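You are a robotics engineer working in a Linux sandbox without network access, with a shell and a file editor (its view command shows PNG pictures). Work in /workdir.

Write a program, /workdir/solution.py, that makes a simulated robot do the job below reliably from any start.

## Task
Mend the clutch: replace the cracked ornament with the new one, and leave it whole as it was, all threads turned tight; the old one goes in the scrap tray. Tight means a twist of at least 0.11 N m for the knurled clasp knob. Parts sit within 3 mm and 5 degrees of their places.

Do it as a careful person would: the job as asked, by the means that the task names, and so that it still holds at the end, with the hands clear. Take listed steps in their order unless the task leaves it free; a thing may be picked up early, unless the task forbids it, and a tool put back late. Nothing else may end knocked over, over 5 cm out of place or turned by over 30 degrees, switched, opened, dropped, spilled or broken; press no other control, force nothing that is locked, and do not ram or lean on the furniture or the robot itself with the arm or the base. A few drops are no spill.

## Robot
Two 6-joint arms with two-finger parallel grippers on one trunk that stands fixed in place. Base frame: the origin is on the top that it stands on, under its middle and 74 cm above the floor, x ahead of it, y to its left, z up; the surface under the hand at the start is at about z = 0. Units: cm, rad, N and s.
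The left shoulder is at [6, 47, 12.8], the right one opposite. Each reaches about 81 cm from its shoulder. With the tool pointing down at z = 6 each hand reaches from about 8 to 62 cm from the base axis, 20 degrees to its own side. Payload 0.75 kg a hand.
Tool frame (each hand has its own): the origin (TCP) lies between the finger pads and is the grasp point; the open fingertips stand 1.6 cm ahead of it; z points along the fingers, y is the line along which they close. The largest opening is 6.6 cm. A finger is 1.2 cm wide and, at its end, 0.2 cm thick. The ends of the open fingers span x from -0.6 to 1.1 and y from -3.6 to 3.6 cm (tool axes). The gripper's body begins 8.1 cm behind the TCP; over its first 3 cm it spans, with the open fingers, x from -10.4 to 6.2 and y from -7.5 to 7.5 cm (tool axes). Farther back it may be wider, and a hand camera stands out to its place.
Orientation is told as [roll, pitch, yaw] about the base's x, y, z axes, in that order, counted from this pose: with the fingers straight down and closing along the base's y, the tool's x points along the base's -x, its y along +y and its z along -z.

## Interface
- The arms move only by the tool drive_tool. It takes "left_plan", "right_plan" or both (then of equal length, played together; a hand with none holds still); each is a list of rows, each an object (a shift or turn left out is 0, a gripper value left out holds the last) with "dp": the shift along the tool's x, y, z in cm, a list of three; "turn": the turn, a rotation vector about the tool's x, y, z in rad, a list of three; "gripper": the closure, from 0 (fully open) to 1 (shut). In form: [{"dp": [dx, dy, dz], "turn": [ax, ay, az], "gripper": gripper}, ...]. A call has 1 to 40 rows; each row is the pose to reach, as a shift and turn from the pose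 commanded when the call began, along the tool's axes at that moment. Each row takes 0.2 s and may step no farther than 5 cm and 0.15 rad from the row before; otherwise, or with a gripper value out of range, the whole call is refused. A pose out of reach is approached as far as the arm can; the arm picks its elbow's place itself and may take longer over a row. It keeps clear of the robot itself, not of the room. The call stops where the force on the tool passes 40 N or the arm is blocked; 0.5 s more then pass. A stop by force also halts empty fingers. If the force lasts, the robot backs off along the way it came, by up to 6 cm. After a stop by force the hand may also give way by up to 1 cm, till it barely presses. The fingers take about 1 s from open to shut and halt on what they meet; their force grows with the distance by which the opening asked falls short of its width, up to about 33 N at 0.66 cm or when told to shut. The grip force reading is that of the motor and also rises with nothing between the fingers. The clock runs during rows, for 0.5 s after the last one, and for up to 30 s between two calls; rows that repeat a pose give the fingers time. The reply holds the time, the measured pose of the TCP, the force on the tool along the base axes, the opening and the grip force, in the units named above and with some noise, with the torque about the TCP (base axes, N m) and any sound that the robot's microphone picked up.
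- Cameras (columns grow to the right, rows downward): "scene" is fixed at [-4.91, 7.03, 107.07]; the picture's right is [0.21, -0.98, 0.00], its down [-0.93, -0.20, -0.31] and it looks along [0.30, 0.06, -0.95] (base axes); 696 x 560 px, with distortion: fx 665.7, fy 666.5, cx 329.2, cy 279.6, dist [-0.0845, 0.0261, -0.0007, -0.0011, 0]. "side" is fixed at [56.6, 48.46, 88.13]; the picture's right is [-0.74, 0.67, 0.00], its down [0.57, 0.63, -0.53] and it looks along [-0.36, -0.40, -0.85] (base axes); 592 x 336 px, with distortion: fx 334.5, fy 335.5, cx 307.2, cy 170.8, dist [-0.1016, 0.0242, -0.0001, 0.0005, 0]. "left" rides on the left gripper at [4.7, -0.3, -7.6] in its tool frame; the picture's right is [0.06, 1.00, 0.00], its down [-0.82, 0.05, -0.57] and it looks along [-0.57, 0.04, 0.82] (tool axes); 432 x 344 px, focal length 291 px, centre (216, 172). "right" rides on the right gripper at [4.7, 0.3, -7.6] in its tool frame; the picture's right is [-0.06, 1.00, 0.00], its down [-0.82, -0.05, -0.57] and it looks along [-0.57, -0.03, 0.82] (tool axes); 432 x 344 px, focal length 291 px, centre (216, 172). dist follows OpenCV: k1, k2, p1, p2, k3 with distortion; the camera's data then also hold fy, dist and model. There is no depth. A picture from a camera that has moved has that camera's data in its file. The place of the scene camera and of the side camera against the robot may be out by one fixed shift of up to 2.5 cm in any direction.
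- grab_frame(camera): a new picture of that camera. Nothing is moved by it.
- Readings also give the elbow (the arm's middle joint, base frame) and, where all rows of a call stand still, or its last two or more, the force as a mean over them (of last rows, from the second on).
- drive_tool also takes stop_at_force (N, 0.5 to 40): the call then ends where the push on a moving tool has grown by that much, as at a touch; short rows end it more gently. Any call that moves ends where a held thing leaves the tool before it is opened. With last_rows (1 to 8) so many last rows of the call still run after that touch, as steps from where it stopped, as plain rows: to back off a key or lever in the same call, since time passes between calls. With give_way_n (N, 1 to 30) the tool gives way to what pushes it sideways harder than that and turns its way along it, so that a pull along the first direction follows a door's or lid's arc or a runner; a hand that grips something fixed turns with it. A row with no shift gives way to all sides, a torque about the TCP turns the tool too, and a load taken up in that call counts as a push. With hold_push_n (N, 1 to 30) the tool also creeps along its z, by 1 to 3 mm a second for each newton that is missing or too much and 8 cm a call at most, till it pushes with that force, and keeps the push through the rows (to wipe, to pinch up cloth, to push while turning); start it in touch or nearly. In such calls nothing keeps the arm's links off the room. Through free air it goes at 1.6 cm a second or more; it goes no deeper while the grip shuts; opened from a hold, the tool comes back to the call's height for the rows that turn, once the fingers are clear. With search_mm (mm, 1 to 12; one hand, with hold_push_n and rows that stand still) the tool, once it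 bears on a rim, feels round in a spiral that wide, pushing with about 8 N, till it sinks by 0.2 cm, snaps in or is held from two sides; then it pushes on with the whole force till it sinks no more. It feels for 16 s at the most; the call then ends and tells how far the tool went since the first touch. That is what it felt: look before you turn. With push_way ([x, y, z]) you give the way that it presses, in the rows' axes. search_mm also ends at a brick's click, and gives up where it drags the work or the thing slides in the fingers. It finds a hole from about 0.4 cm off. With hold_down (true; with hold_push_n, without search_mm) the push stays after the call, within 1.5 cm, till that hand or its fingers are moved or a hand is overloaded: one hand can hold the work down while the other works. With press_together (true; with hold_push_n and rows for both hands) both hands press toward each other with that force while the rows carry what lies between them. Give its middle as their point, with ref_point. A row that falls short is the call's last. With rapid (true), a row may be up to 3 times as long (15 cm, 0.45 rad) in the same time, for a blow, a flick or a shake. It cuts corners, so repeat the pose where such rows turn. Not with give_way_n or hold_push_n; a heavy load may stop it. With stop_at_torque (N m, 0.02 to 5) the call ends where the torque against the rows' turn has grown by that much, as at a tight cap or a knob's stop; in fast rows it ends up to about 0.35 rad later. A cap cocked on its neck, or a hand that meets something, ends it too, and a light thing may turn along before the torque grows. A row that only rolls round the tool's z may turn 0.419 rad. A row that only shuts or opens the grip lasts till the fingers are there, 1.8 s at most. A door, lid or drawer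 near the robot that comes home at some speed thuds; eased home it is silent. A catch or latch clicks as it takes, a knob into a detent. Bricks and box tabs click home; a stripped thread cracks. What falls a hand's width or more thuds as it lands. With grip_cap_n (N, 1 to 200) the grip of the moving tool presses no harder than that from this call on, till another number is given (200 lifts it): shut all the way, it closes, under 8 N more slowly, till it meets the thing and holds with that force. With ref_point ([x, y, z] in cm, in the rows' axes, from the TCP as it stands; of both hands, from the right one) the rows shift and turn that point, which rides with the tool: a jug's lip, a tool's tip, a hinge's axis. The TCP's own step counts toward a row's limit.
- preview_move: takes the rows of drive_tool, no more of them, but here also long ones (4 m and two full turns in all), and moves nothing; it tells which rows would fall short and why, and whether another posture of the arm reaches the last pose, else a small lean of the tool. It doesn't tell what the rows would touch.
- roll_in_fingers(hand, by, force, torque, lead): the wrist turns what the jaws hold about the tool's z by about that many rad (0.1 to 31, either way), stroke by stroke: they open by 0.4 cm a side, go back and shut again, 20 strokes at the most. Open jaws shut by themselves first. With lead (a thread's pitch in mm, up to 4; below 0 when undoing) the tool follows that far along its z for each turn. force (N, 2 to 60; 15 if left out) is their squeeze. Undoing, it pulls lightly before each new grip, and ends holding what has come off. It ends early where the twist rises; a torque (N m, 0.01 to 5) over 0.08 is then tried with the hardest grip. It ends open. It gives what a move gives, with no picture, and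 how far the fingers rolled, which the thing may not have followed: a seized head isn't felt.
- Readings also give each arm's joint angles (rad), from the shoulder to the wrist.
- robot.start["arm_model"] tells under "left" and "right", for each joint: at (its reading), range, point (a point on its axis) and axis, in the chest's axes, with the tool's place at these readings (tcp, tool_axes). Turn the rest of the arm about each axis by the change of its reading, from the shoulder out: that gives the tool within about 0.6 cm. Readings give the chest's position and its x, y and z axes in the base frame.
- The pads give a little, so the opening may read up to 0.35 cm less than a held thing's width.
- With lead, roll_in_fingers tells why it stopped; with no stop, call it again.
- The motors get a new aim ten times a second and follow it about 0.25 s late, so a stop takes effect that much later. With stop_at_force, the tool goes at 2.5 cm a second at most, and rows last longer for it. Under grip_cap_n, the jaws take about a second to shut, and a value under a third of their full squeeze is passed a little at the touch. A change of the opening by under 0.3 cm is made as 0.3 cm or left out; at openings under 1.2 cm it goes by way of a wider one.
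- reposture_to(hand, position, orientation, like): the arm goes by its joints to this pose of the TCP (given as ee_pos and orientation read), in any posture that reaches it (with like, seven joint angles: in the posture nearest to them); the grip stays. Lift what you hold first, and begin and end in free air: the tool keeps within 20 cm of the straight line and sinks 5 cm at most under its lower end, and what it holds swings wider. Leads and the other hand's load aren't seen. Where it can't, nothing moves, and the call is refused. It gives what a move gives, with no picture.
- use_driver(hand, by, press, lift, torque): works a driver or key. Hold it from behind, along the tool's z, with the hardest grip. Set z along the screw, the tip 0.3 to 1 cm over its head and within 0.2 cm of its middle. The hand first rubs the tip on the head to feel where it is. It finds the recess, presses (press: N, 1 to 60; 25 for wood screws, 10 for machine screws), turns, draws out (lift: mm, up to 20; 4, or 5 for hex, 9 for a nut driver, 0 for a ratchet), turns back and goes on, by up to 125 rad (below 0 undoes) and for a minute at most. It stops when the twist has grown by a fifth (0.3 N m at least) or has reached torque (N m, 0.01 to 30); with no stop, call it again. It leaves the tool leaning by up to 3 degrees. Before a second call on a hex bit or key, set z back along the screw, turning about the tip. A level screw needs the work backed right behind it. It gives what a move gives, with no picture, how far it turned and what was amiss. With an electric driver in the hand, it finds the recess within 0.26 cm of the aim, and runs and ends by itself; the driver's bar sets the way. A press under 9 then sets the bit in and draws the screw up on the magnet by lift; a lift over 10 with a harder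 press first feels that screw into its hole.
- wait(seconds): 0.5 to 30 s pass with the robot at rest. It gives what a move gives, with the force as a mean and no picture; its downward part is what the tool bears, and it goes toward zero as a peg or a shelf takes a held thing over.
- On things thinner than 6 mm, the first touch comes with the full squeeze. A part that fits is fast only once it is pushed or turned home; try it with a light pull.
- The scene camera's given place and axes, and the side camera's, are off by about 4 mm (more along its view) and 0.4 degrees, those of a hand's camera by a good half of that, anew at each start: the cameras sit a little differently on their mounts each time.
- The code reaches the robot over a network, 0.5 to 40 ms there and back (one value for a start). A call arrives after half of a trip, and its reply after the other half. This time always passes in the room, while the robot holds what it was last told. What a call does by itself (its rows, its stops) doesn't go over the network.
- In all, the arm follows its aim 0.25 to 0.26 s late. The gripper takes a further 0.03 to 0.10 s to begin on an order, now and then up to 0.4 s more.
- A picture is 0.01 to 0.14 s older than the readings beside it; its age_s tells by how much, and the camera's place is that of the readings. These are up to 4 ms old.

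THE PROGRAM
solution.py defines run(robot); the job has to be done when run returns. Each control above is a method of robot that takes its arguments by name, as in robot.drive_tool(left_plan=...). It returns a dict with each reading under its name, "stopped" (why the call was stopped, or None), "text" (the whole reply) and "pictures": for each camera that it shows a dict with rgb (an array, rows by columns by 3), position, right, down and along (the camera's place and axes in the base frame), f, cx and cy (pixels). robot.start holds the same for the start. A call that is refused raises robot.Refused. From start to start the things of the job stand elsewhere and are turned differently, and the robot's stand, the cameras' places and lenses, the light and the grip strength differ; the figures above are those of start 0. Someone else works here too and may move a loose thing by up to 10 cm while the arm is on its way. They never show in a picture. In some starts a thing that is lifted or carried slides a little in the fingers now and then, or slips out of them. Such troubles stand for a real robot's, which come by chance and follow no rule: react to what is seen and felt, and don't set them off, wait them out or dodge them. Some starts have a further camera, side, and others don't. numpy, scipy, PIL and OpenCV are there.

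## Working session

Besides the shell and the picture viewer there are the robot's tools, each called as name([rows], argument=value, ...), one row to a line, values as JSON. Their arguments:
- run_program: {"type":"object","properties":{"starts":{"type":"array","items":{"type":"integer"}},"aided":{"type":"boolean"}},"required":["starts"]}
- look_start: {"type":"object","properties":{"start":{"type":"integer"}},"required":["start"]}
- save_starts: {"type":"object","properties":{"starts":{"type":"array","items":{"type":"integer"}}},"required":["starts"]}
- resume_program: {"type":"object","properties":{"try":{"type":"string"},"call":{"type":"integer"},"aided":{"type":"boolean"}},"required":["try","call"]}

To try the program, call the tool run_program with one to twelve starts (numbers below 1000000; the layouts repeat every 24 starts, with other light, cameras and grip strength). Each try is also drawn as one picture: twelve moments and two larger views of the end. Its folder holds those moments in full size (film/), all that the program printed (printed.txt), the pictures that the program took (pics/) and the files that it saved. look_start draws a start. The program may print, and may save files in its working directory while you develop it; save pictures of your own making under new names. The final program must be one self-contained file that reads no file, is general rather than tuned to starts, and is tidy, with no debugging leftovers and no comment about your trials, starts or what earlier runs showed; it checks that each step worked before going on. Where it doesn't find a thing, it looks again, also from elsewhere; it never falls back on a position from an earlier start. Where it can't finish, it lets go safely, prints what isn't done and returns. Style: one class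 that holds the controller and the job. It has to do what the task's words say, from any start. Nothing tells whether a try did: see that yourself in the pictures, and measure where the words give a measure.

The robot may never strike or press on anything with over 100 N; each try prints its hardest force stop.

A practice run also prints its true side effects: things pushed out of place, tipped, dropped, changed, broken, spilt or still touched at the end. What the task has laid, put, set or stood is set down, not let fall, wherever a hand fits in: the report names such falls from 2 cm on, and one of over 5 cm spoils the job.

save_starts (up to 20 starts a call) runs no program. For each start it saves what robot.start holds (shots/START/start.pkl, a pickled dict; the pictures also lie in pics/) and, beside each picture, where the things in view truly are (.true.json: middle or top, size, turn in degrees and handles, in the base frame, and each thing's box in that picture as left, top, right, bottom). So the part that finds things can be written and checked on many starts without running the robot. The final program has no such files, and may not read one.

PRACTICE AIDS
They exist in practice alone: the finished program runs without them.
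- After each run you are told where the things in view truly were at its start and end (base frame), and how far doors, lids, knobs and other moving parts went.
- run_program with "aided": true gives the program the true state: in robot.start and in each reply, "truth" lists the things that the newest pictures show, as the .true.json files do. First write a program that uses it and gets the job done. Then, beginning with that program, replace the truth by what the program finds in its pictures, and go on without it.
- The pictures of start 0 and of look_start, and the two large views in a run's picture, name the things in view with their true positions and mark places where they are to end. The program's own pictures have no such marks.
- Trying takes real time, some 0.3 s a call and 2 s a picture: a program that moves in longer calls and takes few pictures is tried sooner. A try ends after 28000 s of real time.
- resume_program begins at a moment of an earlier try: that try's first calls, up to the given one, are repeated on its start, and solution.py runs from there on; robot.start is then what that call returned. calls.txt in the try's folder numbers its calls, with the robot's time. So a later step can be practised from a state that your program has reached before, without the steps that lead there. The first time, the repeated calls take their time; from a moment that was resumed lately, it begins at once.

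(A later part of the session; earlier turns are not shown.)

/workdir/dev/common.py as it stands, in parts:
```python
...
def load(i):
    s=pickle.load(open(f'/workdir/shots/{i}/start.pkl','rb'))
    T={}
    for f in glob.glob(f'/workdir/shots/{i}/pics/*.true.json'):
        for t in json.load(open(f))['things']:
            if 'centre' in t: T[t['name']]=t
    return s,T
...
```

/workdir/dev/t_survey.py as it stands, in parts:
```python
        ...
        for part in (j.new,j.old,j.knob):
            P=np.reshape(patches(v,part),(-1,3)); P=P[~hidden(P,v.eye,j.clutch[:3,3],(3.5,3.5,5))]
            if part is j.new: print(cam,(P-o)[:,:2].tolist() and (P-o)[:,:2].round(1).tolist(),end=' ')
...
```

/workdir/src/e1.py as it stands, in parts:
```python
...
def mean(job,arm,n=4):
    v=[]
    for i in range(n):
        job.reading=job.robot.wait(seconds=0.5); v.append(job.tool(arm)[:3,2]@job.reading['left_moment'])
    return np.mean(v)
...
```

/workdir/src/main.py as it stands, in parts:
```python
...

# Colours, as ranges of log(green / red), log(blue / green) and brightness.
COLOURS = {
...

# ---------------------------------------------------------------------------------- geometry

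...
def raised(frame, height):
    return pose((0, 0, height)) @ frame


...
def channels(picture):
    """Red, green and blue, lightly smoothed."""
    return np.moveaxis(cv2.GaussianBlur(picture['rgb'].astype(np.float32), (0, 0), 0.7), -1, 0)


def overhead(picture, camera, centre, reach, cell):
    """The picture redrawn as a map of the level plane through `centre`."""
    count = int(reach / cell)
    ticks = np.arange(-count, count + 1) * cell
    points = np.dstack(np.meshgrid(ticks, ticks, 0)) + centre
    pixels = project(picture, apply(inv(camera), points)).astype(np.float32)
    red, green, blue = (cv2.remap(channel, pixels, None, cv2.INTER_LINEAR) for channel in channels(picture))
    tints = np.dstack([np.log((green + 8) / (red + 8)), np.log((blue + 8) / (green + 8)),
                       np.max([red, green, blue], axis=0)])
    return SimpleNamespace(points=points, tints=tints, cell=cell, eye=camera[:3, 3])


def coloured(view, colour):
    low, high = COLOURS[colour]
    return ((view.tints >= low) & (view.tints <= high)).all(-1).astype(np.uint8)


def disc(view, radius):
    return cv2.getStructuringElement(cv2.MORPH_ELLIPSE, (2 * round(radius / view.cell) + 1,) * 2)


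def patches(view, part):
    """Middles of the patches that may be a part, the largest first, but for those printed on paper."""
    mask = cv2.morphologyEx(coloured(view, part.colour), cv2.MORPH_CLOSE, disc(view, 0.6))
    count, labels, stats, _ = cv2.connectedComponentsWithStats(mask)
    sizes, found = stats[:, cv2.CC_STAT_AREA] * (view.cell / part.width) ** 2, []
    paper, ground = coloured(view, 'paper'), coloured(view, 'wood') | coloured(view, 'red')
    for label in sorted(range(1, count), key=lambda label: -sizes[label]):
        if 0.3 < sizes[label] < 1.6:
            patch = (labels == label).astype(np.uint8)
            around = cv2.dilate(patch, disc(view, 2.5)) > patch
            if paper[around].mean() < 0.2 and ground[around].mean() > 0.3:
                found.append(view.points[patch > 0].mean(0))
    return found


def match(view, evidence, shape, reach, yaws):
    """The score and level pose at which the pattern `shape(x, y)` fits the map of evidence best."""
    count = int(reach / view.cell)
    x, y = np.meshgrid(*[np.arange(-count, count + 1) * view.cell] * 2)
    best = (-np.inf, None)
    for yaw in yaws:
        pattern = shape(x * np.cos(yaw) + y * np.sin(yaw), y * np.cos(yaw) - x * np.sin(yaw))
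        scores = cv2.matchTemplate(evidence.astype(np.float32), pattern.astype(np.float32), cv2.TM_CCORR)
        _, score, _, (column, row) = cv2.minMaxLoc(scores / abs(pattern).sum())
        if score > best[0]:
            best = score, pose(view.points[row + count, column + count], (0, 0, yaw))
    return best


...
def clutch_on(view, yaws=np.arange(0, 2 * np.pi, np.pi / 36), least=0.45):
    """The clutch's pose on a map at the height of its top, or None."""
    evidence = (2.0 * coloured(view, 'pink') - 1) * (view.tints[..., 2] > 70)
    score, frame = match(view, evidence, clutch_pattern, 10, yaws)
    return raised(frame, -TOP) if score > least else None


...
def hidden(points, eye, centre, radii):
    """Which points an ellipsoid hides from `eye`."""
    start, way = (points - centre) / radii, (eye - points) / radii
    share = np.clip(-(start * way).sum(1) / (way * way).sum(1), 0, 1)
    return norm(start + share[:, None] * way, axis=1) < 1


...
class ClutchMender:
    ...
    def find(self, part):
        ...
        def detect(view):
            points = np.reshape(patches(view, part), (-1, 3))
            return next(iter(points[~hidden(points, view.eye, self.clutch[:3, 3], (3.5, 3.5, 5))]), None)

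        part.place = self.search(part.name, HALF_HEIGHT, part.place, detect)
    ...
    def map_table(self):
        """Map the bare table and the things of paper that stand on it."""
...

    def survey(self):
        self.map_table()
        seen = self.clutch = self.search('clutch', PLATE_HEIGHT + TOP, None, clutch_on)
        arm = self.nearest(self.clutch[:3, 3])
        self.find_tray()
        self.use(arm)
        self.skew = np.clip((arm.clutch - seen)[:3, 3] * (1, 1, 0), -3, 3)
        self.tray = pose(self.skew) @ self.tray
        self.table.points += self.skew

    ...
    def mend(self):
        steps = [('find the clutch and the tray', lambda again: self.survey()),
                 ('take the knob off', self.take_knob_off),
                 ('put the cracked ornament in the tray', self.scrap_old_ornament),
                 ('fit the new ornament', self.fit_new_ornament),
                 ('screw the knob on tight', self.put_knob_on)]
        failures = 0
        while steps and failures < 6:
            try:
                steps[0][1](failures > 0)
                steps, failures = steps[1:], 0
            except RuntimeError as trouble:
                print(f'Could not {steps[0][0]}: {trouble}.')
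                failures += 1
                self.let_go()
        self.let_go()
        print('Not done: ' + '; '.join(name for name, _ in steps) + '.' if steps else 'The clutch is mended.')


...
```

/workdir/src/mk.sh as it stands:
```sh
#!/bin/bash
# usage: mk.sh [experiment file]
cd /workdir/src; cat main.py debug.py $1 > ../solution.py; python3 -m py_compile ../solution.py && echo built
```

View /tmp/m.png

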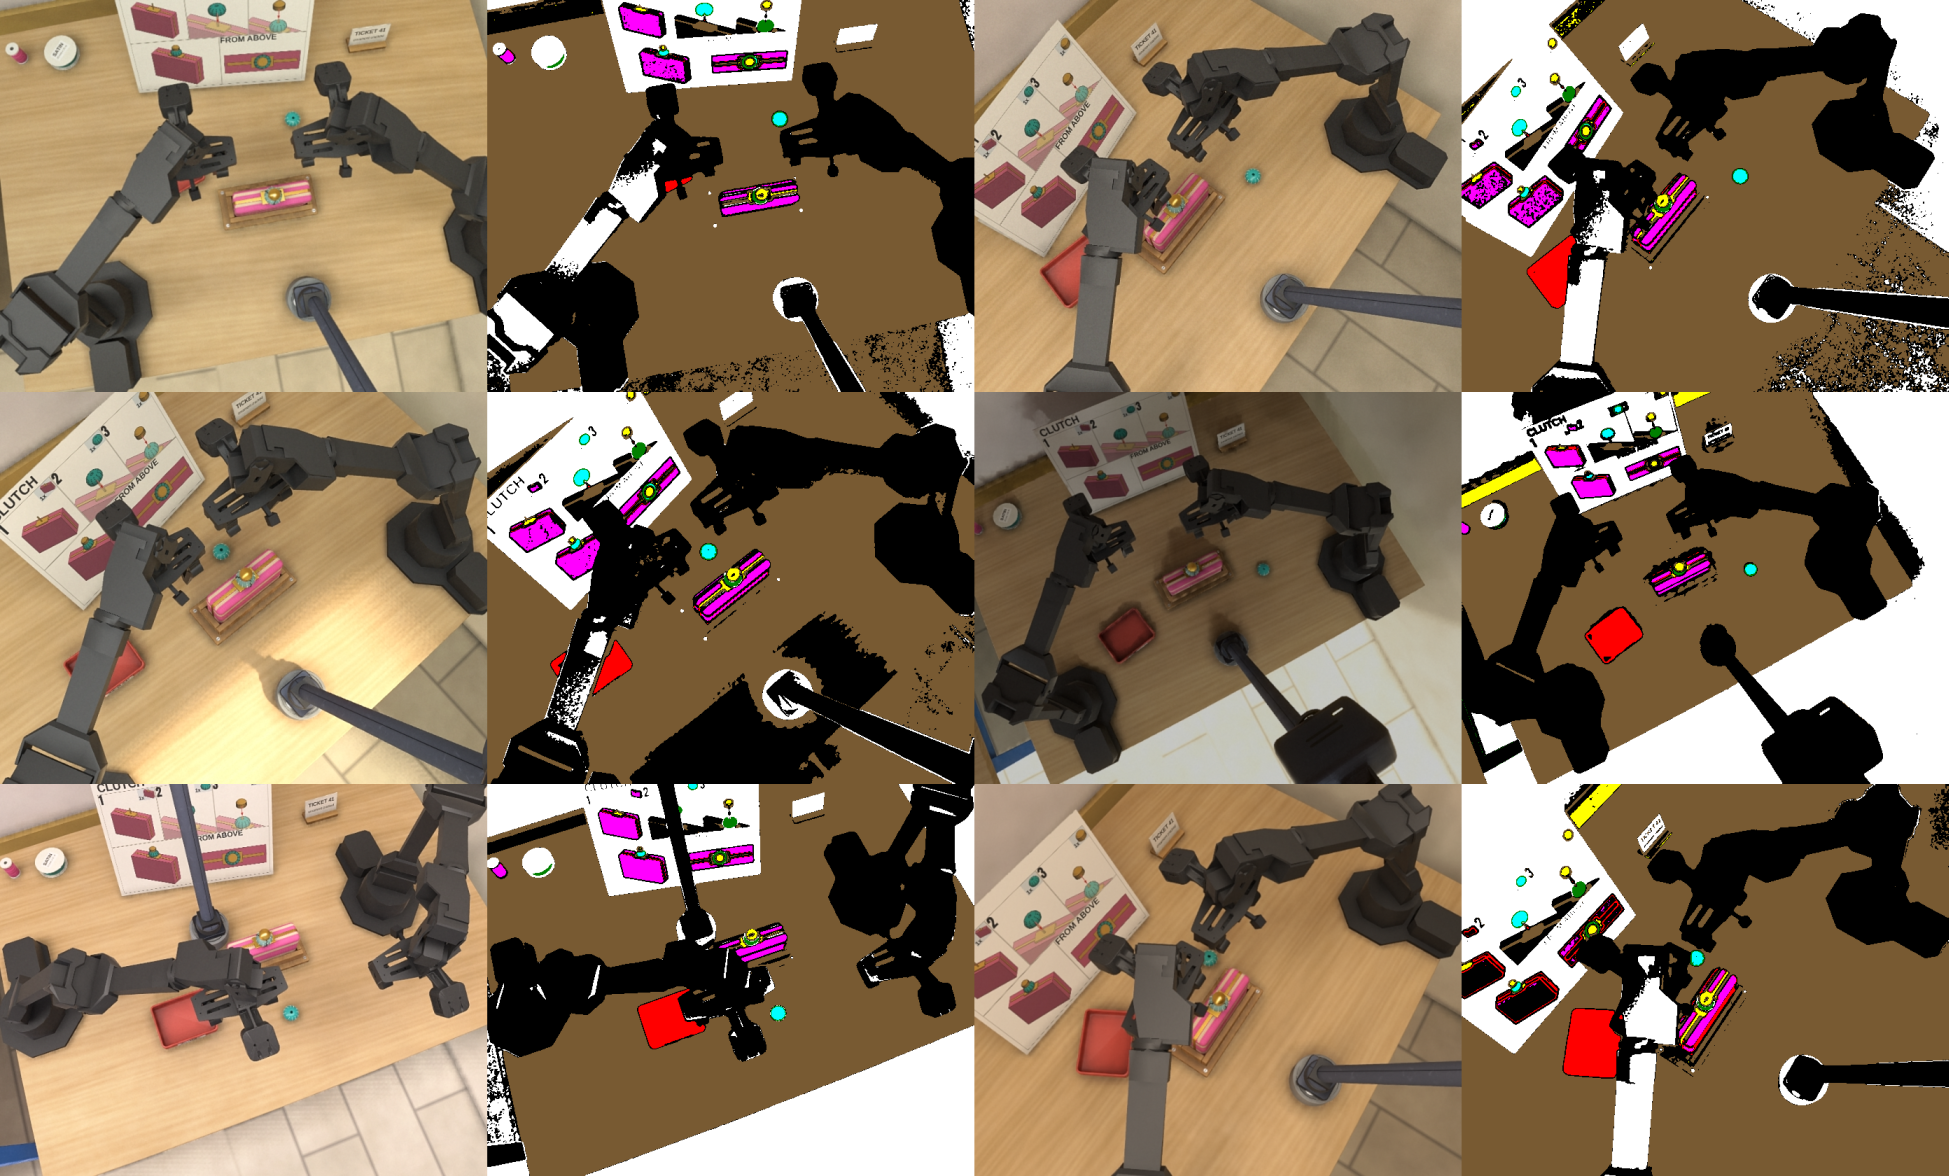

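```bash
cd /workdir/dev && cat > t_br.py <<'E'
import sys,time; sys.path.insert(0,'/workdir/src')
from common import *
from main import *
np.set_printoptions(precision=2,suppress=True,linewidth=180)
for i in range(40):
    s,T=load(i); out=[]
    for cam in ('scene','side','left','right'):
        if cam not in s['pictures']: continue
        p=s['pictures'][cam]
        r,g,b=channels(p); t=np.dstack([np.log((g + 8) / (r + 8)), np.log((b + 8) / (g + 8)),np.max([r,g,b],axis=0)])
        v=SimpleNamespace(tints=t); w=coloured(v,'wood')>0; m=np.median(t[...,2][w])
        grey=(t[...,0]>-0.15)&(t[...,0]<0.06)&(t[...,1]>-0.19)&(t[...,1]<0.06)
        h=np.histogram(t[...,2][grey]/m,np.arange(0.3,1.21,0.1))[0]
        out.append(f'{cam} {m:.0f} {np.median(t[w],0)[:2]}'+(f' {h//200}' if cam=='scene' else ''))
    print(i,' | '.join(out))
s,T=load(22); print(s['pictures']['scene']['rgb'][330:460:20,480])
E
python3 t_br.py
```

```text
0 scene 198 [-0.16 -0.3 ] [ 36  58  25   5   9  17  68  43 124] | side 210 [-0.21 -0.35] | left 210 [-0.2  -0.32] | right 209 [-0.2  -0.33]
1 scene 171 [-0.2  -0.39] [145  36  16  14  12  50  49  66 126] | side 129 [-0.19 -0.35] | left 172 [-0.21 -0.37] | right 178 [-0.19 -0.36]
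2 scene 178 [-0.18 -0.3 ] [ 92  38  94  49  82 105  88 135  47] | side 186 [-0.18 -0.3 ] | left 205 [-0.19 -0.3 ] | right 171 [-0.18 -0.31]
3 scene 190 [-0.22 -0.31] [ 33  24  34  22   7   7  23  75 118] | side 254 [-0.16 -0.23] | left 202 [-0.2  -0.31] | right 196 [-0.2  -0.32]
4 scene 197 [-0.16 -0.33] [135  70  75   4   6   7  22  31  79] | side 201 [-0.19 -0.31] | left 208 [-0.17 -0.32] | right 199 [-0.22 -0.36]
5 scene 170 [-0.15 -0.32] [116  41  54   9  10  19  89  74  66] | side 167 [-0.15 -0.34] | left 171 [-0.15 -0.31] | right 142 [-0.15 -0.33]
6 scene 207 [-0.2  -0.31] [109  60  41   9  21  70 201 176  66] | side 202 [-0.13 -0.29] | left 196 [-0.15 -0.32] | right 205 [-0.2  -0.34]
7 scene 201 [-0.19 -0.34] [67 40  5  4 12 34 10 56 62] | side 230 [-0.2  -0.33] | left 193 [-0.22 -0.34] | right 179 [-0.15 -0.23]
8 scene 206 [-0.17 -0.3 ] [118  83  35  29  26  33  72 172 108] | side 208 [-0.2  -0.33] | left 212 [-0.17 -0.3 ] | right 204 [-0.19 -0.34]
9 scene 225 [-0.2  -0.35] [ 71  36  28  44  13  43 120  99 117] | side 201 [-0.22 -0.37] | left 198 [-0.23 -0.38] | right 201 [-0.24 -0.41]
10 scene 185 [-0.16 -0.27] [ 74  27  49  29  27  54 117 170 244] | side 216 [-0.15 -0.26] | left 193 [-0.2  -0.27] | right 205 [-0.2  -0.27]
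11 scene 201 [-0.16 -0.29] [111  30  37  20  53 125 187 218  46] | side 204 [-0.14 -0.29] | left 232 [-0.2  -0.32] | right 208 [-0.15 -0.29]
12 scene 177 [-0.17 -0.3 ] [ 99  67  16   6   6  38  60 122 293] | side 191 [-0.19 -0.35] | left 197 [-0.16 -0.32] | right 191 [-0.15 -0.28]
13 scene 207 [-0.15 -0.24] [ 88  59  49  53  59 110  98 193  51] | side 212 [-0.14 -0.26] | left 205 [-0.15 -0.22] | right 215 [-0.16 -0.25]
14 scene 187 [-0.14 -0.28] [ 90  59  79  41  69 223 215  51  58] | side 217 [-0.19 -0.29] | left 191 [-0.19 -0.32] | right 194 [-0.19 -0.32]
15 scene 157 [-0.16 -0.31] [38  8  4  4  4  7 12 31 85] | side 150 [-0.15 -0.29] | left 170 [-0.15 -0.3 ] | right 179 [-0.12 -0.26]
16 scene 178 [-0.15 -0.31] [78 56 39 10  9  8 19 80 83] | side 153 [-0.15 -0.32] | left 194 [-0.16 -0.31] | right 183 [-0.18 -0.34]
17 scene 175 [-0.23 -0.35] [ 41  10   4   5   5  13   9  24 109] | side 185 [-0.23 -0.31] | left 188 [-0.24 -0.37] | right 188 [-0.21 -0.35]
18 scene 179 [-0.24 -0.39] [122  42  81  15   4   4  57  43  89] | side 148 [-0.2  -0.35] | left 190 [-0.24 -0.4 ] | right 189 [-0.24 -0.4 ]
19 scene 202 [-0.18 -0.33] [116  69  45   9  23  88 110 164  91] | side 222 [-0.14 -0.3 ] | left 206 [-0.19 -0.32] | right 202 [-0.18 -0.34]
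20 scene 195 [-0.18 -0.33] [ 90  29  90  27  76 206  52  21 114] | side 184 [-0.22 -0.39] | left 188 [-0.2  -0.36] | right 179 [-0.21 -0.41]
21 scene 184 [-0.2  -0.35] [117  48  78  11  28  76 102  47 107] | side 189 [-0.17 -0.33] | left 204 [-0.19 -0.34] | right 198 [-0.18 -0.36]
22 scene 185 [-0.18 -0.34] [181  74  67   5   5   8  40  58  70] | side 171 [-0.18 -0.3 ] | left 170 [-0.2  -0.33] | right 162 [-0.18 -0.31]
23 scene 188 [-0.16 -0.27] [ 65  46 106  12  27  23  45  71  94] | side 164 [-0.18 -0.29] | left 196 [-0.19 -0.29] | right 170 [-0.16 -0.33]
24 scene 137 [-0.21 -0.34] [ 91  22  10  17  10  32  70 193 227] | side 145 [-0.2  -0.32] | left 202 [-0.19 -0.32] | right 161 [-0.16 -0.3 ]
25 scene 195 [-0.16 -0.28] [131  27  32   7   7  10  26  98  52] | side 190 [-0.2  -0.32] | left 187 [-0.2  -0.34] | right 191 [-0.19 -0.32]
26 scene 179 [-0.22 -0.29] [100  48  80  43  72  61  75 132  68] | side 190 [-0.17 -0.28] | left 190 [-0.17 -0.28] | right 194 [-0.17 -0.29]
27 scene 166 [-0.21 -0.33] [85 40  5  5  7 29 88 57 52] | side 158 [-0.18 -0.33] | left 155 [-0.14 -0.3 ] | right 171 [-0.2  -0.34]
28 scene 224 [-0.2  -0.32] [ 57  63  85   7   6  11  17  29 107] | side 206 [-0.2  -0.26] | left 202 [-0.16 -0.25] | right 186 [-0.18 -0.28]
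29 scene 202 [-0.17 -0.33] [94 53 60  9  8 82 67 32 93] | side 213 [-0.17 -0.32] | left 197 [-0.18 -0.34] | right 185 [-0.16 -0.34]
30 scene 102 [-0.21 -0.35] [ 98  35  15  10  13  15  14  66 118] | side 136 [-0.21 -0.37] | left 174 [-0.21 -0.37] | right 179 [-0.22 -0.38]
31 scene 227 [-0.21 -0.29] [193  31  17   7  21  41 112 282   6] | side 222 [-0.16 -0.27] | left 191 [-0.17 -0.26] | right 189 [-0.14 -0.25]
32 scene 198 [-0.19 -0.31] [107  33  48   8  13  58 151 282  99] | side 200 [-0.17 -0.31] | left 207 [-0.18 -0.31] | right 215 [-0.21 -0.34]
33 scene 216 [-0.21 -0.39] [ 98  76   3   3  51  25 111   0   0] | side 232 [-0.2  -0.37] | left 179 [-0.22 -0.39] | right 157 [-0.19 -0.37]
34 scene 186 [-0.19 -0.35] [ 98  35   5   5   7  16 111 113 142] | side 194 [-0.22 -0.37] | left 177 [-0.19 -0.36] | right 145 [-0.2  -0.37]
35 scene 188 [-0.17 -0.33] [100  76  22   8  28  85  81  87  63] | side 131 [-0.18 -0.32] | left 164 [-0.2  -0.36] | right 160 [-0.19 -0.36]
36 scene 188 [-0.17 -0.32] [112  87  38  38  71 162  40  51  63] | side 183 [-0.16 -0.28] | left 224 [-0.16 -0.32] | right 160 [-0.18 -0.32]
37 scene 154 [-0.18 -0.31] [148  91  26   5   5   5  86  74 122] | side 136 [-0.14 -0.28] | left 146 [-0.18 -0.29] | right 154 [-0.16 -0.3 ]
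38 scene 102 [-0.23 -0.38] [119  23   9   7  11  14   7  15  46] | side 114 [-0.24 -0.35] | left 202 [-0.19 -0.34] | right 169 [-0.2  -0.35]
39 scene 201 [-0.16 -0.32] [103  18   6   7  13  77  46 131  96] | side 195 [-0.17 -0.32] | left 220 [-0.15 -0.29] | right 215 [-0.17 -0.29]
[[252 241 174]
 [255 244 173]
 [255 247 177]
 [254 241 172]
 [255 240 169]
 [254 238 169]
 [ 77  75  82]]
```

```bash
cd /workdir && python3 - <<'E'
p='src/main.py'; s=open(p).read()
a=s.index("# Colours, as ranges"); b=s.index("# ---------------------------------------------------------------------------------- geometry")
s=s[:a]+'''# Colours, as ranges of log(green / red), log(blue / green) and log(brightness), less those of the table.
TABLE_TINT = (-0.185, -0.32, 5.0)
COLOURS = {
    'pink': ((-2.0, 0.38, -1.3), (-0.32, 1.4, 1.2)),
    'red': ((-2.0, -0.2, -1.6), (-0.37, 0.35, 1.2)),
    'turquoise': ((0.63, 0.02, -1.4), (3.0, 0.55, 1.2)),
    'teal': ((0.25, 0.02, -1.1), (0.63, 0.4, 1.2)),
    'gold': ((-0.47, -3.0, -1.3), (0.14, -0.3, 1.2)),
    'wood': ((-0.15, -0.2, -1.1), (0.15, 0.11, 1.2)),
    'paper': ((0.02, 0.13, -0.42), (0.25, 0.38, 1.2)),
}


'''+s[b:]
s=s.replace('''    red, green, blue = (cv2.remap(channel, pixels, None, cv2.INTER_LINEAR) for channel in channels(picture))
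    tints = np.dstack([np.log((green + 8) / (red + 8)), np.log((blue + 8) / (green + 8)),
                       np.max([red, green, blue], axis=0)])
    return SimpleNamespace(points=points, tints=tints, cell=cell, eye=camera[:3, 3])
''','''    red, green, blue = (np.log(cv2.remap(channel, pixels, None, cv2.INTER_LINEAR) + 8)
                        for channel in channels(picture))
    tints = np.dstack([green - red, blue - green, np.max([red, green, blue], axis=0)]) - TABLE_TINT
    view = SimpleNamespace(points=points, tints=tints, cell=cell, eye=camera[:3, 3])
    table = tints[coloured(view, 'wood') > 0]
    if len(table) > 1000:
        tints -= np.median(table, axis=0)
    return view
''')
a=s.index("def patches"); b=s.index("def match")
s=s[:a]+'''def printed(view):
    """Where the map shows paper, or a picture on it."""
    paper = cv2.morphologyEx(coloured(view, 'paper'), cv2.MORPH_OPEN, disc(view, 0.6))
    return cv2.morphologyEx(paper, cv2.MORPH_CLOSE, disc(view, 4)) & (1 - coloured(view, 'wood'))


def patches(view, part):
    """Middles of the patches that may be a part on the table or in the tray, the largest first."""
    mask = cv2.morphologyEx(coloured(view, part.colour), cv2.MORPH_CLOSE, disc(view, 0.6))
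    count, labels, stats, _ = cv2.connectedComponentsWithStats(mask)
    sizes, found = stats[:, cv2.CC_STAT_AREA] * (view.cell / part.width) ** 2, []
    paper, ground = coloured(view, 'paper'), coloured(view, 'wood') | coloured(view, 'red')
    for label in sorted(range(1, count), key=lambda label: -sizes[label]):
        if 0.3 < sizes[label] < 1.6:
            middle = view.points[labels == label].mean(0)
            radius = norm(view.points - middle, axis=-1) / part.width
            inside, around = radius < 0.4, abs(radius - 1) < 0.3
            if mask[inside].mean() > 0.6 and paper[around].mean() < 0.2 and ground[around].mean() > 0.3:
                found.append(middle)
    return np.reshape(found, (-1, 3))


'''+s[b:]
s=s.replace("evidence = (2.0 * coloured(view, 'pink') - 1) * (view.tints[..., 2] > 70)","evidence = (2.0 * (coloured(view, 'pink') > printed(view)) - 1) * (view.tints[..., 2] > -0.9)")
s=s.replace('''            points = np.reshape(patches(view, part), (-1, 3))
            return next(iter(points[~hidden(points, view.eye, self.clutch[:3, 3], (3.5, 3.5, 5))]), None)
''','''            points = patches(view, part)
            points = points[~hidden(points, view.eye, raised(self.clutch, -1)[:3, 3], (4, 4, 6))]
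            return min(points, key=lambda point: 0 if part.place is None else norm(point - part.place), default=None)
''')
open(p,'w').write(s)
E
cd dev; sed -i 's/P=np.reshape(patches(v,part),(-1,3)); P=P\[~hidden(P,v.eye,j.clutch\[:3,3\],(3.5,3.5,5))\]/P=patches(v,part); P=P[~hidden(P,v.eye,raised(j.clutch,-1)[:3,3],(4,4,6))]/' t_survey.py
(python3 t_survey.py $(seq 0 2 39) > /tmp/s0.txt 2>&1 & python3 t_survey.py $(seq 1 2 39) > /tmp/s1.txt 2>&1; wait); cat /tmp/s0.txt /tmp/s1.txt | cut -c1-260
```

```text
0 clutch [19. 10.] side 0.51 [5.1  3.05] -90 scene 0.66 [-1.2  1.7] -90 | tray [30.2 29.9] side 0.5 [ 0.2  -1.25] scene 0.91 [0.2 0.1] | orn [36.8 -8.2] scene [[0.0, 0.3]] side [[0.0, -0.9]] 2.3
     spot left [ 7.6 11.2  1. ] 0.3 knob ('left', 0, [-2.7, -0.0]) old ('left', 0, [-0.0, -0.6]) new ('left', -0.3, [-3.5, -0.0]) 4.0
2 clutch [29.  0.] side 0.51 [1.55 0.  ] -90 scene 0.63 [ 0.8 -0.3] -90 | tray [28.4 34.4] side 0.49 [-0.55 -1.4 ] scene 0.78 [-0.1  -0.65] | orn [40.6 -8. ] scene [[-0.6, -0.5]] FALSE cracked ornament [[72.0, 44.0, 1.0]] side [] FALSE cracked ornament [[73.0,
     spot left [18.2  2.7  1. ] 0.1 knob ('left', 0, [-2.8, 0.1]) old ('left', 0, [0.1, -0.5]) new ('right', 0, [-0.7, -0.1]) 3.9
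4 clutch [24.  5.] side 0.64 [-0.05 -1.25] -90 scene 0.75 [ 0.4 -0.5] -90 | tray [35.  27.1] side 0.62 [-0.55  0.05] scene 0.22 None | orn [43.3 -4.9] scene [[0.1, -0.1]] side [[-0.4, -0.4]] 2.4
     spot left [12.3  7.1  1. ] 0.4 knob ('left', 0, [-3.2, 0.0]) old ('left', 0, [0.0, -0.6]) new ('left', 0.3, [-0.9, 0.0]) 4.1
6 clutch [24.  0.] side 0.61 [-2.   -0.75] -90 scene 0.64 [-1.55  1.95] -90 | tray [17.6 25.8] side 0.82 [ 0.05 -2.25] scene 0.92 [ 0.2  -0.15] | orn [ 16.6 -20.5] scene [[0.1, 0.0]] side [[-0.3, -2.0]] 2.1
     spot left [12.15  2.55  1.  ] 0.2 knob ('left', 0, [-2.3, -0.0]) old ('left', 0, [-0.0, -0.8]) new ('right', 0, [1.2, 0.0]) 4.0
8 clutch [29. -5.] side 0.62 [0.65 0.35] -90 scene 0.69 [ 0.8 -1. ] -90 | tray [40.9 22.8] side 0.38 None scene 0.74 [-0.15 -0.3 ] | orn [ 20.5 -18.1] scene [[0.2, 0.3]] FALSE cracked ornament [[72.0, 38.0, 1.0]] side [[0.0, 1.2]] FALSE cracked ornament [[72.0
     spot right [16.1 -5.   1. ] 0.8 knob ('right', 0, [1.3, 0.2]) old ('left', 0.3, [-0.3, -0.6]) new ('right', 0, [-0.1, 0.2]) 4.9
10 clutch [29. 10.] side 0.52 [-2.2 -0.4] -90 scene 0.6 [-1.3  -1.15] -90 | tray [24.4 36.5] side 0.82 [0.  0.4] scene 0.91 [0.15 0.25] | orn [43.3  0.7] scene [[0.1, 0.2]] side [] 2.3
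     spot left [18.2   9.85  1.  ] 0.3 knob ('left', 0, [-2.8, -0.1]) old ('left', 0, [-0.1, -0.5]) new ('left', 0.15, [-0.9, -0.1]) 3.9
12 clutch [29.  0.] side 0.52 [0.05 0.75] 90 scene 0.67 [0.5 1.2] -90 | tray [21.6 22.2] side 0.69 [ 0.4  -0.75] scene 0.86 [0.25 0.75] | orn [ 15.7 -19. ] scene [[-0.2, -0.0]] side [[0.5, -0.8]] 2.3
     spot left [18.5  3.3  1. ] 0.1 knob ('left', 0, [-3.1, 0.1]) old ('left', 0, [0.1, -1.0]) new ('right', 0, [1.2, -0.1]) 3.9
14 clutch [29.  0.] side 0.41 None None scene 0.6 [1.1  0.45] -90 | tray [22.8 34.3] side 0.65 [0.25 0.35] scene 0.92 [ 0.1 -0.1] | orn [17.5 -3. ] scene [[0.1, -0.3]] FALSE cracked ornament [[73.0, 45.0, 1.0]] side [[-0.5, -0.2]] FALSE cracked ornament [[72.0
     spot left [17.9   6.15  1.  ] 0.1 knob ('left', 0, [-2.5, 0.1]) old ('left', 0, [0.1, -0.6]) new ('left', 0, [-2.5, 0.1]) 4.0
16 clutch [29.  0.] side 0.4 None None scene 0.64 [ 0.2  -1.35] -90 | tray [22.  22.8] side 0.78 [-0.3  -0.45] scene 0.68 [0.   0.45] | orn [ 33.  -17.1] scene [[-0.0, 0.2]] side [[-0.8, -0.4]] 2.1
     spot left [35.6  22.65  1.  ] 0.1 knob ('left', 0, [-1.3, 0.1]) old ('left', 0, [0.1, -0.7]) new ('right', 0, [1.1, -0.1]) 3.8
18 clutch [24.  0.] side 0.55 [3.55 2.7 ] 90 scene 0.65 [0.4  2.55] -90 | tray [40.6 17.2] side 0.91 [-0.3  -0.85] scene 0.77 [ 0.45 -0.1 ] | orn [ 33.5 -11.4] scene [[-0.2, -0.0]] side [[-0.2, -0.6]] 2.1
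     spot left [12.3   4.05  1.  ] 0.3 knob ('left', 0, [1.0, -0.0]) old ('left', 0, [-0.0, -0.4]) new ('right', 0, [0.3, 0.0]) 3.8
20 clutch [24.  5.] side 0.55 [ 0.85 -0.05] -90 scene 0.65 [ 0.4 -1.4] -90 | tray [40.6 32.2] side 0.84 [0.75 0.05] scene 0.87 [ 0.3 -0.4] | orn [ 27.2 -21.2] scene [[0.1, -0.1]] side [[0.7, 0.3]] 2.2
     spot left [12.3  5.9  1. ] 0.3 knob ('left', 0, [-2.0, 0.0]) old ('left', 0, [0.0, -0.4]) new ('right', 0.3, [0.9, 0.0]) 3.8
22 clutch [24. -5.] side 0.6 [-0.65  1.25] -90 scene 0.73 [-0.35  1.7 ] -90 | tray [30.8 27.5] side 0.82 [-0.25 -0.35] scene 0.36 None | orn [35.2 -7.8] scene [[-0.0, -0.1]] side [[-0.5, -0.5]] 2.1
     spot right [ 13.05 -11.9    1.  ] 1.0 knob ('right', 0, [-0.7, -0.0]) old ('left', 0.15, [-0.0, -0.7]) new ('right', 0, [0.6, -0.0]) 4.8
24 clutch [19. 10.] side 0.69 [-1.05 -0.1 ] -90 scene 0.65 [-2.1  -0.55] -90 | tray [30.2 29.9] side 0.5 [1.4 0.7] scene 0.9 [0.05 0.1 ] | orn [36.8 -8.2] scene [[-0.2, 0.4]] side [[1.2, 0.5]] 2.2
26 clutch [29.  0.] side 0.5 [0.35 2.85] -90 scene 0.67 [1.1  1.35] -90 | tray [28.4 34.4] side 0.82 [-0.85 -0.5 ] scene 0.88 [ 0.2 -0.2] | orn [40.6 -8. ] scene [] side [[-1.0, 0.3]] 2.1
28 clutch [24.  5.] side 0.62 [-0.65 -1.55] -90 scene 0.72 [-1.55 -1.55] -90 | tray [34.9 27.1] side 0.81 [1.5  0.95] scene 0.72 [ 0.   -0.25] | orn [43.3 -4.9] scene [[-0.0, 0.0]] side [[1.1, 0.5]] FALSE cracked ornament [[71.0, 47.0, 1.0]] 2.1
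30 clutch [24.  0.] side 0.65 [ 0.85 -0.15] -90 scene 0.69 [ 0.25 -0.45] -90 | tray [17.6 25.8] side 0.73 [ 0.8  -0.45] scene 0.89 [ 0.35 -0.3 ] | orn [ 16.6 -20.5] scene [[0.3, 0.0]] side [[0.7, -0.2]] 2.1
32 clutch [29. -5.] side 0.54 [ 0.2  -1.75] -90 scene 0.57 [ 0.65 -0.55] -90 | tray [40.9 22.8] side 0.78 [ 0.45 -0.15] scene 0.85 [0.45 0.  ] | orn [ 20.5 -18.1] scene [[0.2, 0.4]] side [[-0.1, -0.5]] FALSE cracked ornament [[72.0, 38.0, 1.0]] FALSE knob [[70
34 clutch [29. 10.] side 0.64 [0.8 1.1] -90 scene 0.67 [-0.4  0.8] -90 | tray [24.4 36.5] side 0.82 [1.05 0.55] scene 0.92 [ 0.3 -0.2] | orn [43.3  0.7] scene [[-0.0, 0.1]] side [[1.0, 0.6]] 2.1
36 clutch [29.  0.] side 0.56 [0.35 1.2 ] -90 scene 0.64 [0.2  0.75] -90 | tray [21.6 22.2] side 0.81 [0.55 0.  ] scene 0.89 [0.25 0.15] | orn [ 15.7 -19. ] scene [[0.1, -0.1]] FALSE cracked ornament [[73.0, 44.0, 1.0]] side [[0.4, 0.1]] FALSE cracked ornament
38 clutch [29.  0.] side 0.55 [-0.25 -0.75] 90 scene 0.71 [ 0.5  -0.75] -90 | tray [22.8 34.3] side 0.83 [0.1 0.2] scene 0.85 [0.4  0.35] | orn [17.5 -3. ] scene [[0.2, 0.2]] side [] 2.2
1 clutch [14.  5.] side 0.67 [-1.15  0.4 ] -90 scene 0.74 [-1.9  -0.05] -90 | tray [22.6 26.1] side 0.76 [1.5  1.65] scene 0.88 [ 0.6  -0.15] | orn [ 25.2 -13.5] scene [[-0.1, -0.2]] side [[1.0, 0.8]] 2.5
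     spot left [ 2.   12.95  1.  ] 0.1 knob ('left', 0, [-1.1, -3.2]) old ('left', 0, [-3.2, -0.9]) new ('right', 0, [1.1, -0.1]) 3.7
3 clutch [29.  5.] side 0.64 [ 0.2  -0.65] -90 scene 0.84 [ 0.5  -0.95] -90 | tray [22.2 28.2] side 0.64 [-0.35  0.15] scene 0.92 [-0.05  0.45] | orn [38.7  0.4] scene [[0.0, 0.1]] side [] 2.2
     spot left [18.5   5.45  1.  ] 0.1 knob ('left', 0, [-3.1, -0.2]) old ('left', 0, [-0.2, -0.5]) new ('left', 0, [0.5, -0.2]) 3.6
5 clutch [24.  5.] side 0.61 [-1.7   2.05] -90 scene 0.7 [-0.95  1.  ] -90 | tray [23.8 33.3] side 0.28 None scene 0.92 [0.3 0. ] | orn [ 27.6 -13.5] scene [[0.1, 0.2]] side [[-0.6, 0.0]] 2.3
     spot left [13.65  5.6   1.  ] 0.1 knob ('left', 0, [-3.2, 0.0]) old ('left', 0, [0.0, -0.6]) new ('right', 0.3, [1.0, 0.0]) 3.7
7 clutch [11. 10.] side 0.5 [ 0.65 -2.05] -90 scene 0.64 [ 1.85 -1.15] 90 | tray [0 0] side 0.78 [ 19.45 -12.45] scene 0.95 [ 19.45 -12.75] | orn [27.1 11.7] scene [[-0.3, 0.2]] side [[-0.6, 0.2]] 2.2
     spot left [21.35  3.55  1.  ] 0.1 knob ('left', 0, [-0.0, 0.1]) old ('left', 0.15, [0.1, -1.3]) new ('left', 0, [-1.0, 0.1]) 3.6
9 clutch [29.  0.] side 0.56 [-0.85  0.15] -90 scene 0.62 [-1.15  1.05] -90 | tray [38.7 32.8] side 0.81 [ 1.   -0.25] scene 0.91 [ 0.25 -0.1 ] | orn [18.8 -4.8] scene [[0.1, -0.0]] FALSE cracked ornament [[72.0, 45.0, 1.0]] side [[0.5, -0.7]] FALSE cracked or
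     spot left [18.05  5.55  1.  ] 0.1 knob ('left', 0, [-2.5, 0.1]) old ('left', 0, [0.1, -0.4]) new ('left', 0, [-3.1, 0.1]) 3.8
11 clutch [29. 10.] side 0.47 [1.25 1.7 ] 90 scene 0.67 [-1.6  0.8] -90 | tray [24.2 35.5] side 0.84 [1.85 0.2 ] scene 0.89 [0.5 0.5] | orn [ 30.8 -15.4] scene [[-0.1, 0.3]] side [[1.7, 0.6]] 2.3
     spot left [18.5 10.   1. ] 0.4 knob ('left', 0, [-3.0, -0.1]) old ('left', 0, [-0.1, -0.5]) new ('left', 0.45, [-1.2, -0.1]) 4.2
13 clutch [ 24. -10.] side 0.53 [-0.95 -0.2 ] -90 scene 0.68 [-0.95 -1.1 ] -90 | tray [39.6 17.4] side 0.81 [ 0.55 -0.45] scene 0.91 [ 0.4 -0.3] | orn [  6.4 -16.5] scene [[0.2, -0.3]] side [[0.4, 0.2]] 2.2
     spot right [11.55 -9.1   1.  ] 1.2 knob ('right', 0, [-1.0, -0.1]) old ('left', 0.6, [-0.4, 0.2]) new ('right', -0.3, [-0.5, -0.1]) 4.9
15 clutch [11. 10.] side 0.54 [0.5  1.25] -90 scene 0.67 [-0.1  0.8] 90 | tray [ 18.4 -19.5] side 0.8 [-0.45  0.  ] scene 0.91 [-0.3   0.15] | orn [24.2 23.3] scene [[-0.2, 0.1]] side [[-0.1, 0.3]] 2.2
     spot left [21.2 10.   1. ] 0.1 knob ('left', 0, [0.0, 0.1]) old ('left', 0.45, [0.1, -1.4]) new ('left', 0, [-0.9, 0.1]) 3.8
17 clutch [11. 10.] side 0.69 [0.05 1.7 ] 90 scene 0.64 [0.2 1.1] 90 | tray [0 0] side 0.76 [  1.6  -13.05] scene 0.9 [  1.15 -13.5 ] | orn [21.2  8.9] scene [[-0.2, -0.0]] side [[-0.2, 0.7]] 2.3
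     spot left [-2.2 13.9  1. ] 0.1 knob ('left', 0, [-0.9, 0.1]) old ('right', -0.3, [-0.9, 3.5]) new ('left', 0, [0.0, 0.1]) 3.4
19 clutch [29.  0.] side 0.5 [ 0.05 -1.65] -90 scene 0.65 [ 0.2  -1.05] -90 | tray [36.8 31.1] side 0.77 [0.5 0.4] scene 0.78 [ 0.05 -0.5 ] | orn [ 18.3 -28.3] scene [[0.2, -0.0]] side [[0.3, 0.3]] FALSE knob [[28.0, -8.0, 1.0]] 2.2
     spot left [18.8   3.45  1.  ] 0.1 knob ('left', 0, [-3.1, 0.1]) old ('left', 0, [0.1, -0.5]) new ('right', 0, [1.0, -0.1]) 3.7
21 clutch [29.  0.] side 0.47 [-1.  -0.6] 90 scene 0.6 [-0.7 -0.6] -90 | tray [39.4 22.3] side 0.84 [ 0.45 -0.85] scene 0.55 [ 0.75 -0.1 ] | orn [ 22.1 -19.7] scene [[0.0, 0.1]] side [] 2.1
     spot left [17.6  3.   1. ] 0.2 knob ('left', 0, [-2.5, 0.1]) old ('left', 0, [0.1, -2.4]) new ('right', 0, [1.0, -0.1]) 3.9
23 clutch [29.  0.] side 0.56 [ 0.8 -1.8] -90 scene 0.66 [ 0.5 -2.1] -90 | tray [31.4 30.8] side 0.78 [-0.1   1.45] scene 0.61 [0.05 0.1 ] | orn [40.5 -1.1] scene [[0.1, -0.1]] side [[0.2, 0.5]] 2.0
     spot left [18.5  2.4  1. ] 0.1 knob ('left', 0, [-3.1, 0.1]) old ('left', 0, [0.1, -0.6]) new ('right', 0, [0.6, -0.1]) 3.5
25 clutch [14.  5.] side 0.54 [-0.25  1.  ] -90 scene 0.74 [ 0.2  -0.65] -90 | tray [22.6 26.1] side 0.83 [0.45 0.3 ] scene 0.93 [ 0.3 -0. ] | orn [ 25.2 -13.5] scene [[0.1, 0.2]] side [] 2.2
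27 clutch [29.  5.] side 0.48 [7.55 4.9 ] -90 scene 0.64 [1.25 0.25] -90 | tray [22.2 28.2] side 0.84 [-0.5  0. ] scene 0.91 [0.55 0.15] | orn [38.7  0.4] scene [[0.2, -0.2]] side [[-0.2, 0.3]] 2.3
29 clutch [24.  5.] side 0.52 [ 1.  -0.5] -90 scene 0.67 [ 0.7  -0.05] -90 | tray [23.8 33.3] side 0.79 [ 1.05 -0.75] scene 0.92 [ 0.3 -0.3] | orn [ 27.6 -13.5] scene [[0.2, 0.3]] side [] 2.2
31 clutch [11. 10.] side 0.5 [ 0.2 -1.3] 90 scene 0.5 [-0.55  0.8 ] 90 | tray [ 19.7 -13.3] side 0.77 [-0.25  0.1 ] scene 0.74 [ 0.05 -0.2 ] | orn [27.1 11.7] scene [[-0.1, -0.1]] side [[0.2, -0.8]] 2.0
33 clutch [29.  0.] side 0.58 [1.1 0.9] -90 scene 0.66 [-0.1  1.5] -90 | tray [38.7 32.8] side 0.8 [ 2.05 -0.1 ] scene 0.64 [ 0.4 -0.1] | orn [18.8 -4.8] scene [[0.1, -0.1]] side [[1.5, -0.3]] 2.1
35 clutch [29. 10.] side 0.49 [ 0.35 -0.85] 90 scene 0.7 [-0.55 -0.1 ] -90 | tray [24.2 35.5] side 0.73 [ 0.2 -1. ] scene 0.93 [ 0.35 -0.1 ] | orn [ 30.8 -15.4] scene [[0.1, -0.2]] side [[-0.1, -0.3]] 2.2
37 clutch [ 24. -10.] side 0.64 [-0.05 -2.6 ] -90 scene 0.64 [ 0.4 -0.5] -90 | tray [39.6 17.4] side 0.78 [-0.2 -2.1] scene 0.54 [ 0.55 -0.15] | orn [  6.4 -16.5] scene [[0.2, 0.3]] side [[-0.1, -1.8]] 2.1
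39 clutch [11. 10.] side 0.61 [-1.   -0.25] 90 scene 0.64 [-0.55 -0.25] 90 | tray [ 18.4 -19.5] side 0.69 [-0.75  1.2 ] scene 0.9 [-0.3  0. ] | orn [24.2 23.3] scene [[-0.2, 0.0]] side [[-0.6, 0.7]] 2.1
```

```bash
cd /workdir && python3 - <<'E'
p='src/main.py'; s=open(p).read()
s=s.replace('''            points = points[~hidden(points, view.eye, raised(self.clutch, -1)[:3, 3], (4, 4, 6))]
''','''            on_clutch = hidden(points, view.eye, raised(self.clutch, -1)[:3, 3], (4, 4, 6))
            points = points[~on_clutch & (norm(points, axis=1) < 65)]
''')
s=s.replace('''    def survey(self):
        self.map_table()
''','''    def survey(self, again):
        if again:
            self.cameras.reverse()
        self.map_table()
''').replace("lambda again: self.survey()","self.survey")
open(p,'w').write(s)
E
src/mk.sh
```

```text
built
```

run_program(starts=[0], aided=true)

```text
start 0: the program ran to its end; ended at 487 s after 388 calls; force stops 0; side effects: none; picture: runs/016_start0/film.png
truly, at the start (base frame, cm): ornament middle [36.8, -8.2, 1.0], turned -28.0 degrees; knurled clasp knob middle [19.0, 10.0, 15.1], turned -90.0 degrees; cracked ornament middle [19.0, 10.0, 13.1], turned -90.0 degrees; scrap tray top [30.2, 29.9, 0.4], turned -72.0 degrees; scrap tray middle [30.2, 29.9, 1.3], turned -72.0 degrees; box clutch middle [19.0, 10.0, 8.0], turned -90.0 degrees; leaflet middle [61.6, 14.7, 13.3], turned -95.0 degrees; ribbon reel middle [65.8, 55.0, 1.3], turned -40.0 degrees
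truly, at the end (base frame, cm): ornament middle [19.0, 10.1, 13.1], turned 179.0 degrees; knurled clasp knob middle [19.0, 10.1, 15.1], turned 7.0 degrees; cracked ornament middle [30.5, 27.5, 1.4], turned -127.0 degrees; scrap tray top [30.3, 30.1, 0.4], turned -72.0 degrees; scrap tray middle [30.3, 30.1, 1.3], turned -72.0 degrees; box clutch middle [19.0, 10.1, 8.0], turned -90.0 degrees; repair ticket middle [55.4, -23.0, 3.1], turned -90.0 degrees
3, 0.3] M [0.05, 0.04, 0.04]
    [357-360 t445] regrip(left,2.60) -> None
    [361-361 t459] stroke(left,-2.60,0.14) -> True rel [ 0.11 -0.06  3.08] tilt 0.2 TRUE [0.1 0.  2.9] tilt 0 yaw 17.0 cl [19.0, 10.1, 8.1] 0 undone 1.4 tw 0.17 open 2.35 F [0.2, -2.3, 0.5] M [0.18, -0.05, 0.17]
      [364-363 t463] centre(left,[0.10,0,0.85],T[17.91  9.79 15.52]z[-0.   0.1],0.11) -> None
      [364-364 t464] grasp(left,knob,T[17.91  9.79 15.52]z[-0.   0.1]) -> None rel [-0.01 -0.09  3.02] tilt 0.3 TRUE [0. 0. 3.] tilt 0 yaw 17.0 cl [19.0, 10.1, 8.0] 0 undone 1.4 tw -0.14 open 2.38 F [0.3, -1.7, 0.3] M [0.13, 0.09, -0.14]
    [362-364 t464] regrip(left,2.60) -> None
      !! 415 drive_tool stopped in row 3 (left hand): the torque grew by the amount asked; the commanded pose is now the measured one []
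    [365-365 t465] stroke(left,-2.60,0.14) -> False rel [ 0.02 -0.07  3.02] tilt 0.2 TRUE [0. 0. 3.] tilt 0 yaw 9.0 cl [19.0, 10.1, 8.0] 0 undone 1.3 tw -0.16 open 2.36 F [0.8, -0.1, 0.1] M [-0.05, 0.03, -0.16]
        [376-378 t475] centre(left,[0.30,0,0.85],T[17.91  9.79 15.52]z[-0.   0.1],0.11) -> None
        [379-379 t476] grasp(left,knob,T[17.91  9.79 15.52]z[-0.   0.1]) -> None rel [-0.04 -0.01  3.02] tilt 0.1 TRUE [0. 0. 3.] tilt 0 yaw 9.0 cl [19.0, 10.1, 8.0] 0 undone 1.3 tw -0.05 open 2.4 F [-1.3, -1.1, -0.1] M [0.1, -0.06, -0.05]
      [374-379 t476] regrip(left,0.70,0.30) -> None
      [380-380 t477] stroke(left,0.65) -> True rel [ 0.02 -0.03  3.02] tilt 0.1 TRUE [0. 0. 3.] tilt 0 yaw 8.0 cl [19.0, 10.1, 8.0] 0 undone 1.3 tw 0.38 open 2.4 F [-0.9, -2.7, 2.4] M [0.15, -0.01, 0.38]
      [381-381 t478] stroke(left,0.60) -> True rel [ 0.04 -0.06  3.02] tilt 0.2 TRUE [0. 0. 3.] tilt 0 yaw 7.0 cl [19.0, 10.1, 8.0] 0 undone 1.2 tw 0.32 open 2.4 F [-0.3, -4.1, 2.1] M [0.11, 0.01, 0.32]
    [366-381 t478] tighten(left) -> 0.29
        [384-384 t482] travel(left,T[16.81 12.74 20.84]z[ 0. -0.]) -> None
      [384-384 t482] face(left,[17.91  9.79 15.51],15,0) -> None
      [386-385 t482] watch_clutch(left,..,True) -> True hits 113 share 0.98 clutch T[17.92  9.77 12.42]z[ 0.6 -0.4] sd [0.17 0.4  0.25]
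    [384-385 t482] height_on_stud(left,knob) -> -0.06 hits 113 share 0.98
  [260-385 t482] put_knob_on(True) -> None
      [387-387 t486] travel(left,T[28.   45.12 28.  ]z[ 0. -0.]) -> None
    [387-387 t486] park(left) -> None
    [389-388 t487] park(right) -> None
  [386-388 t487] let_go() -> None
The clutch is mended.
[1-388 t487] mend() -> None
real 424 cpu 18 sim 486.9
```

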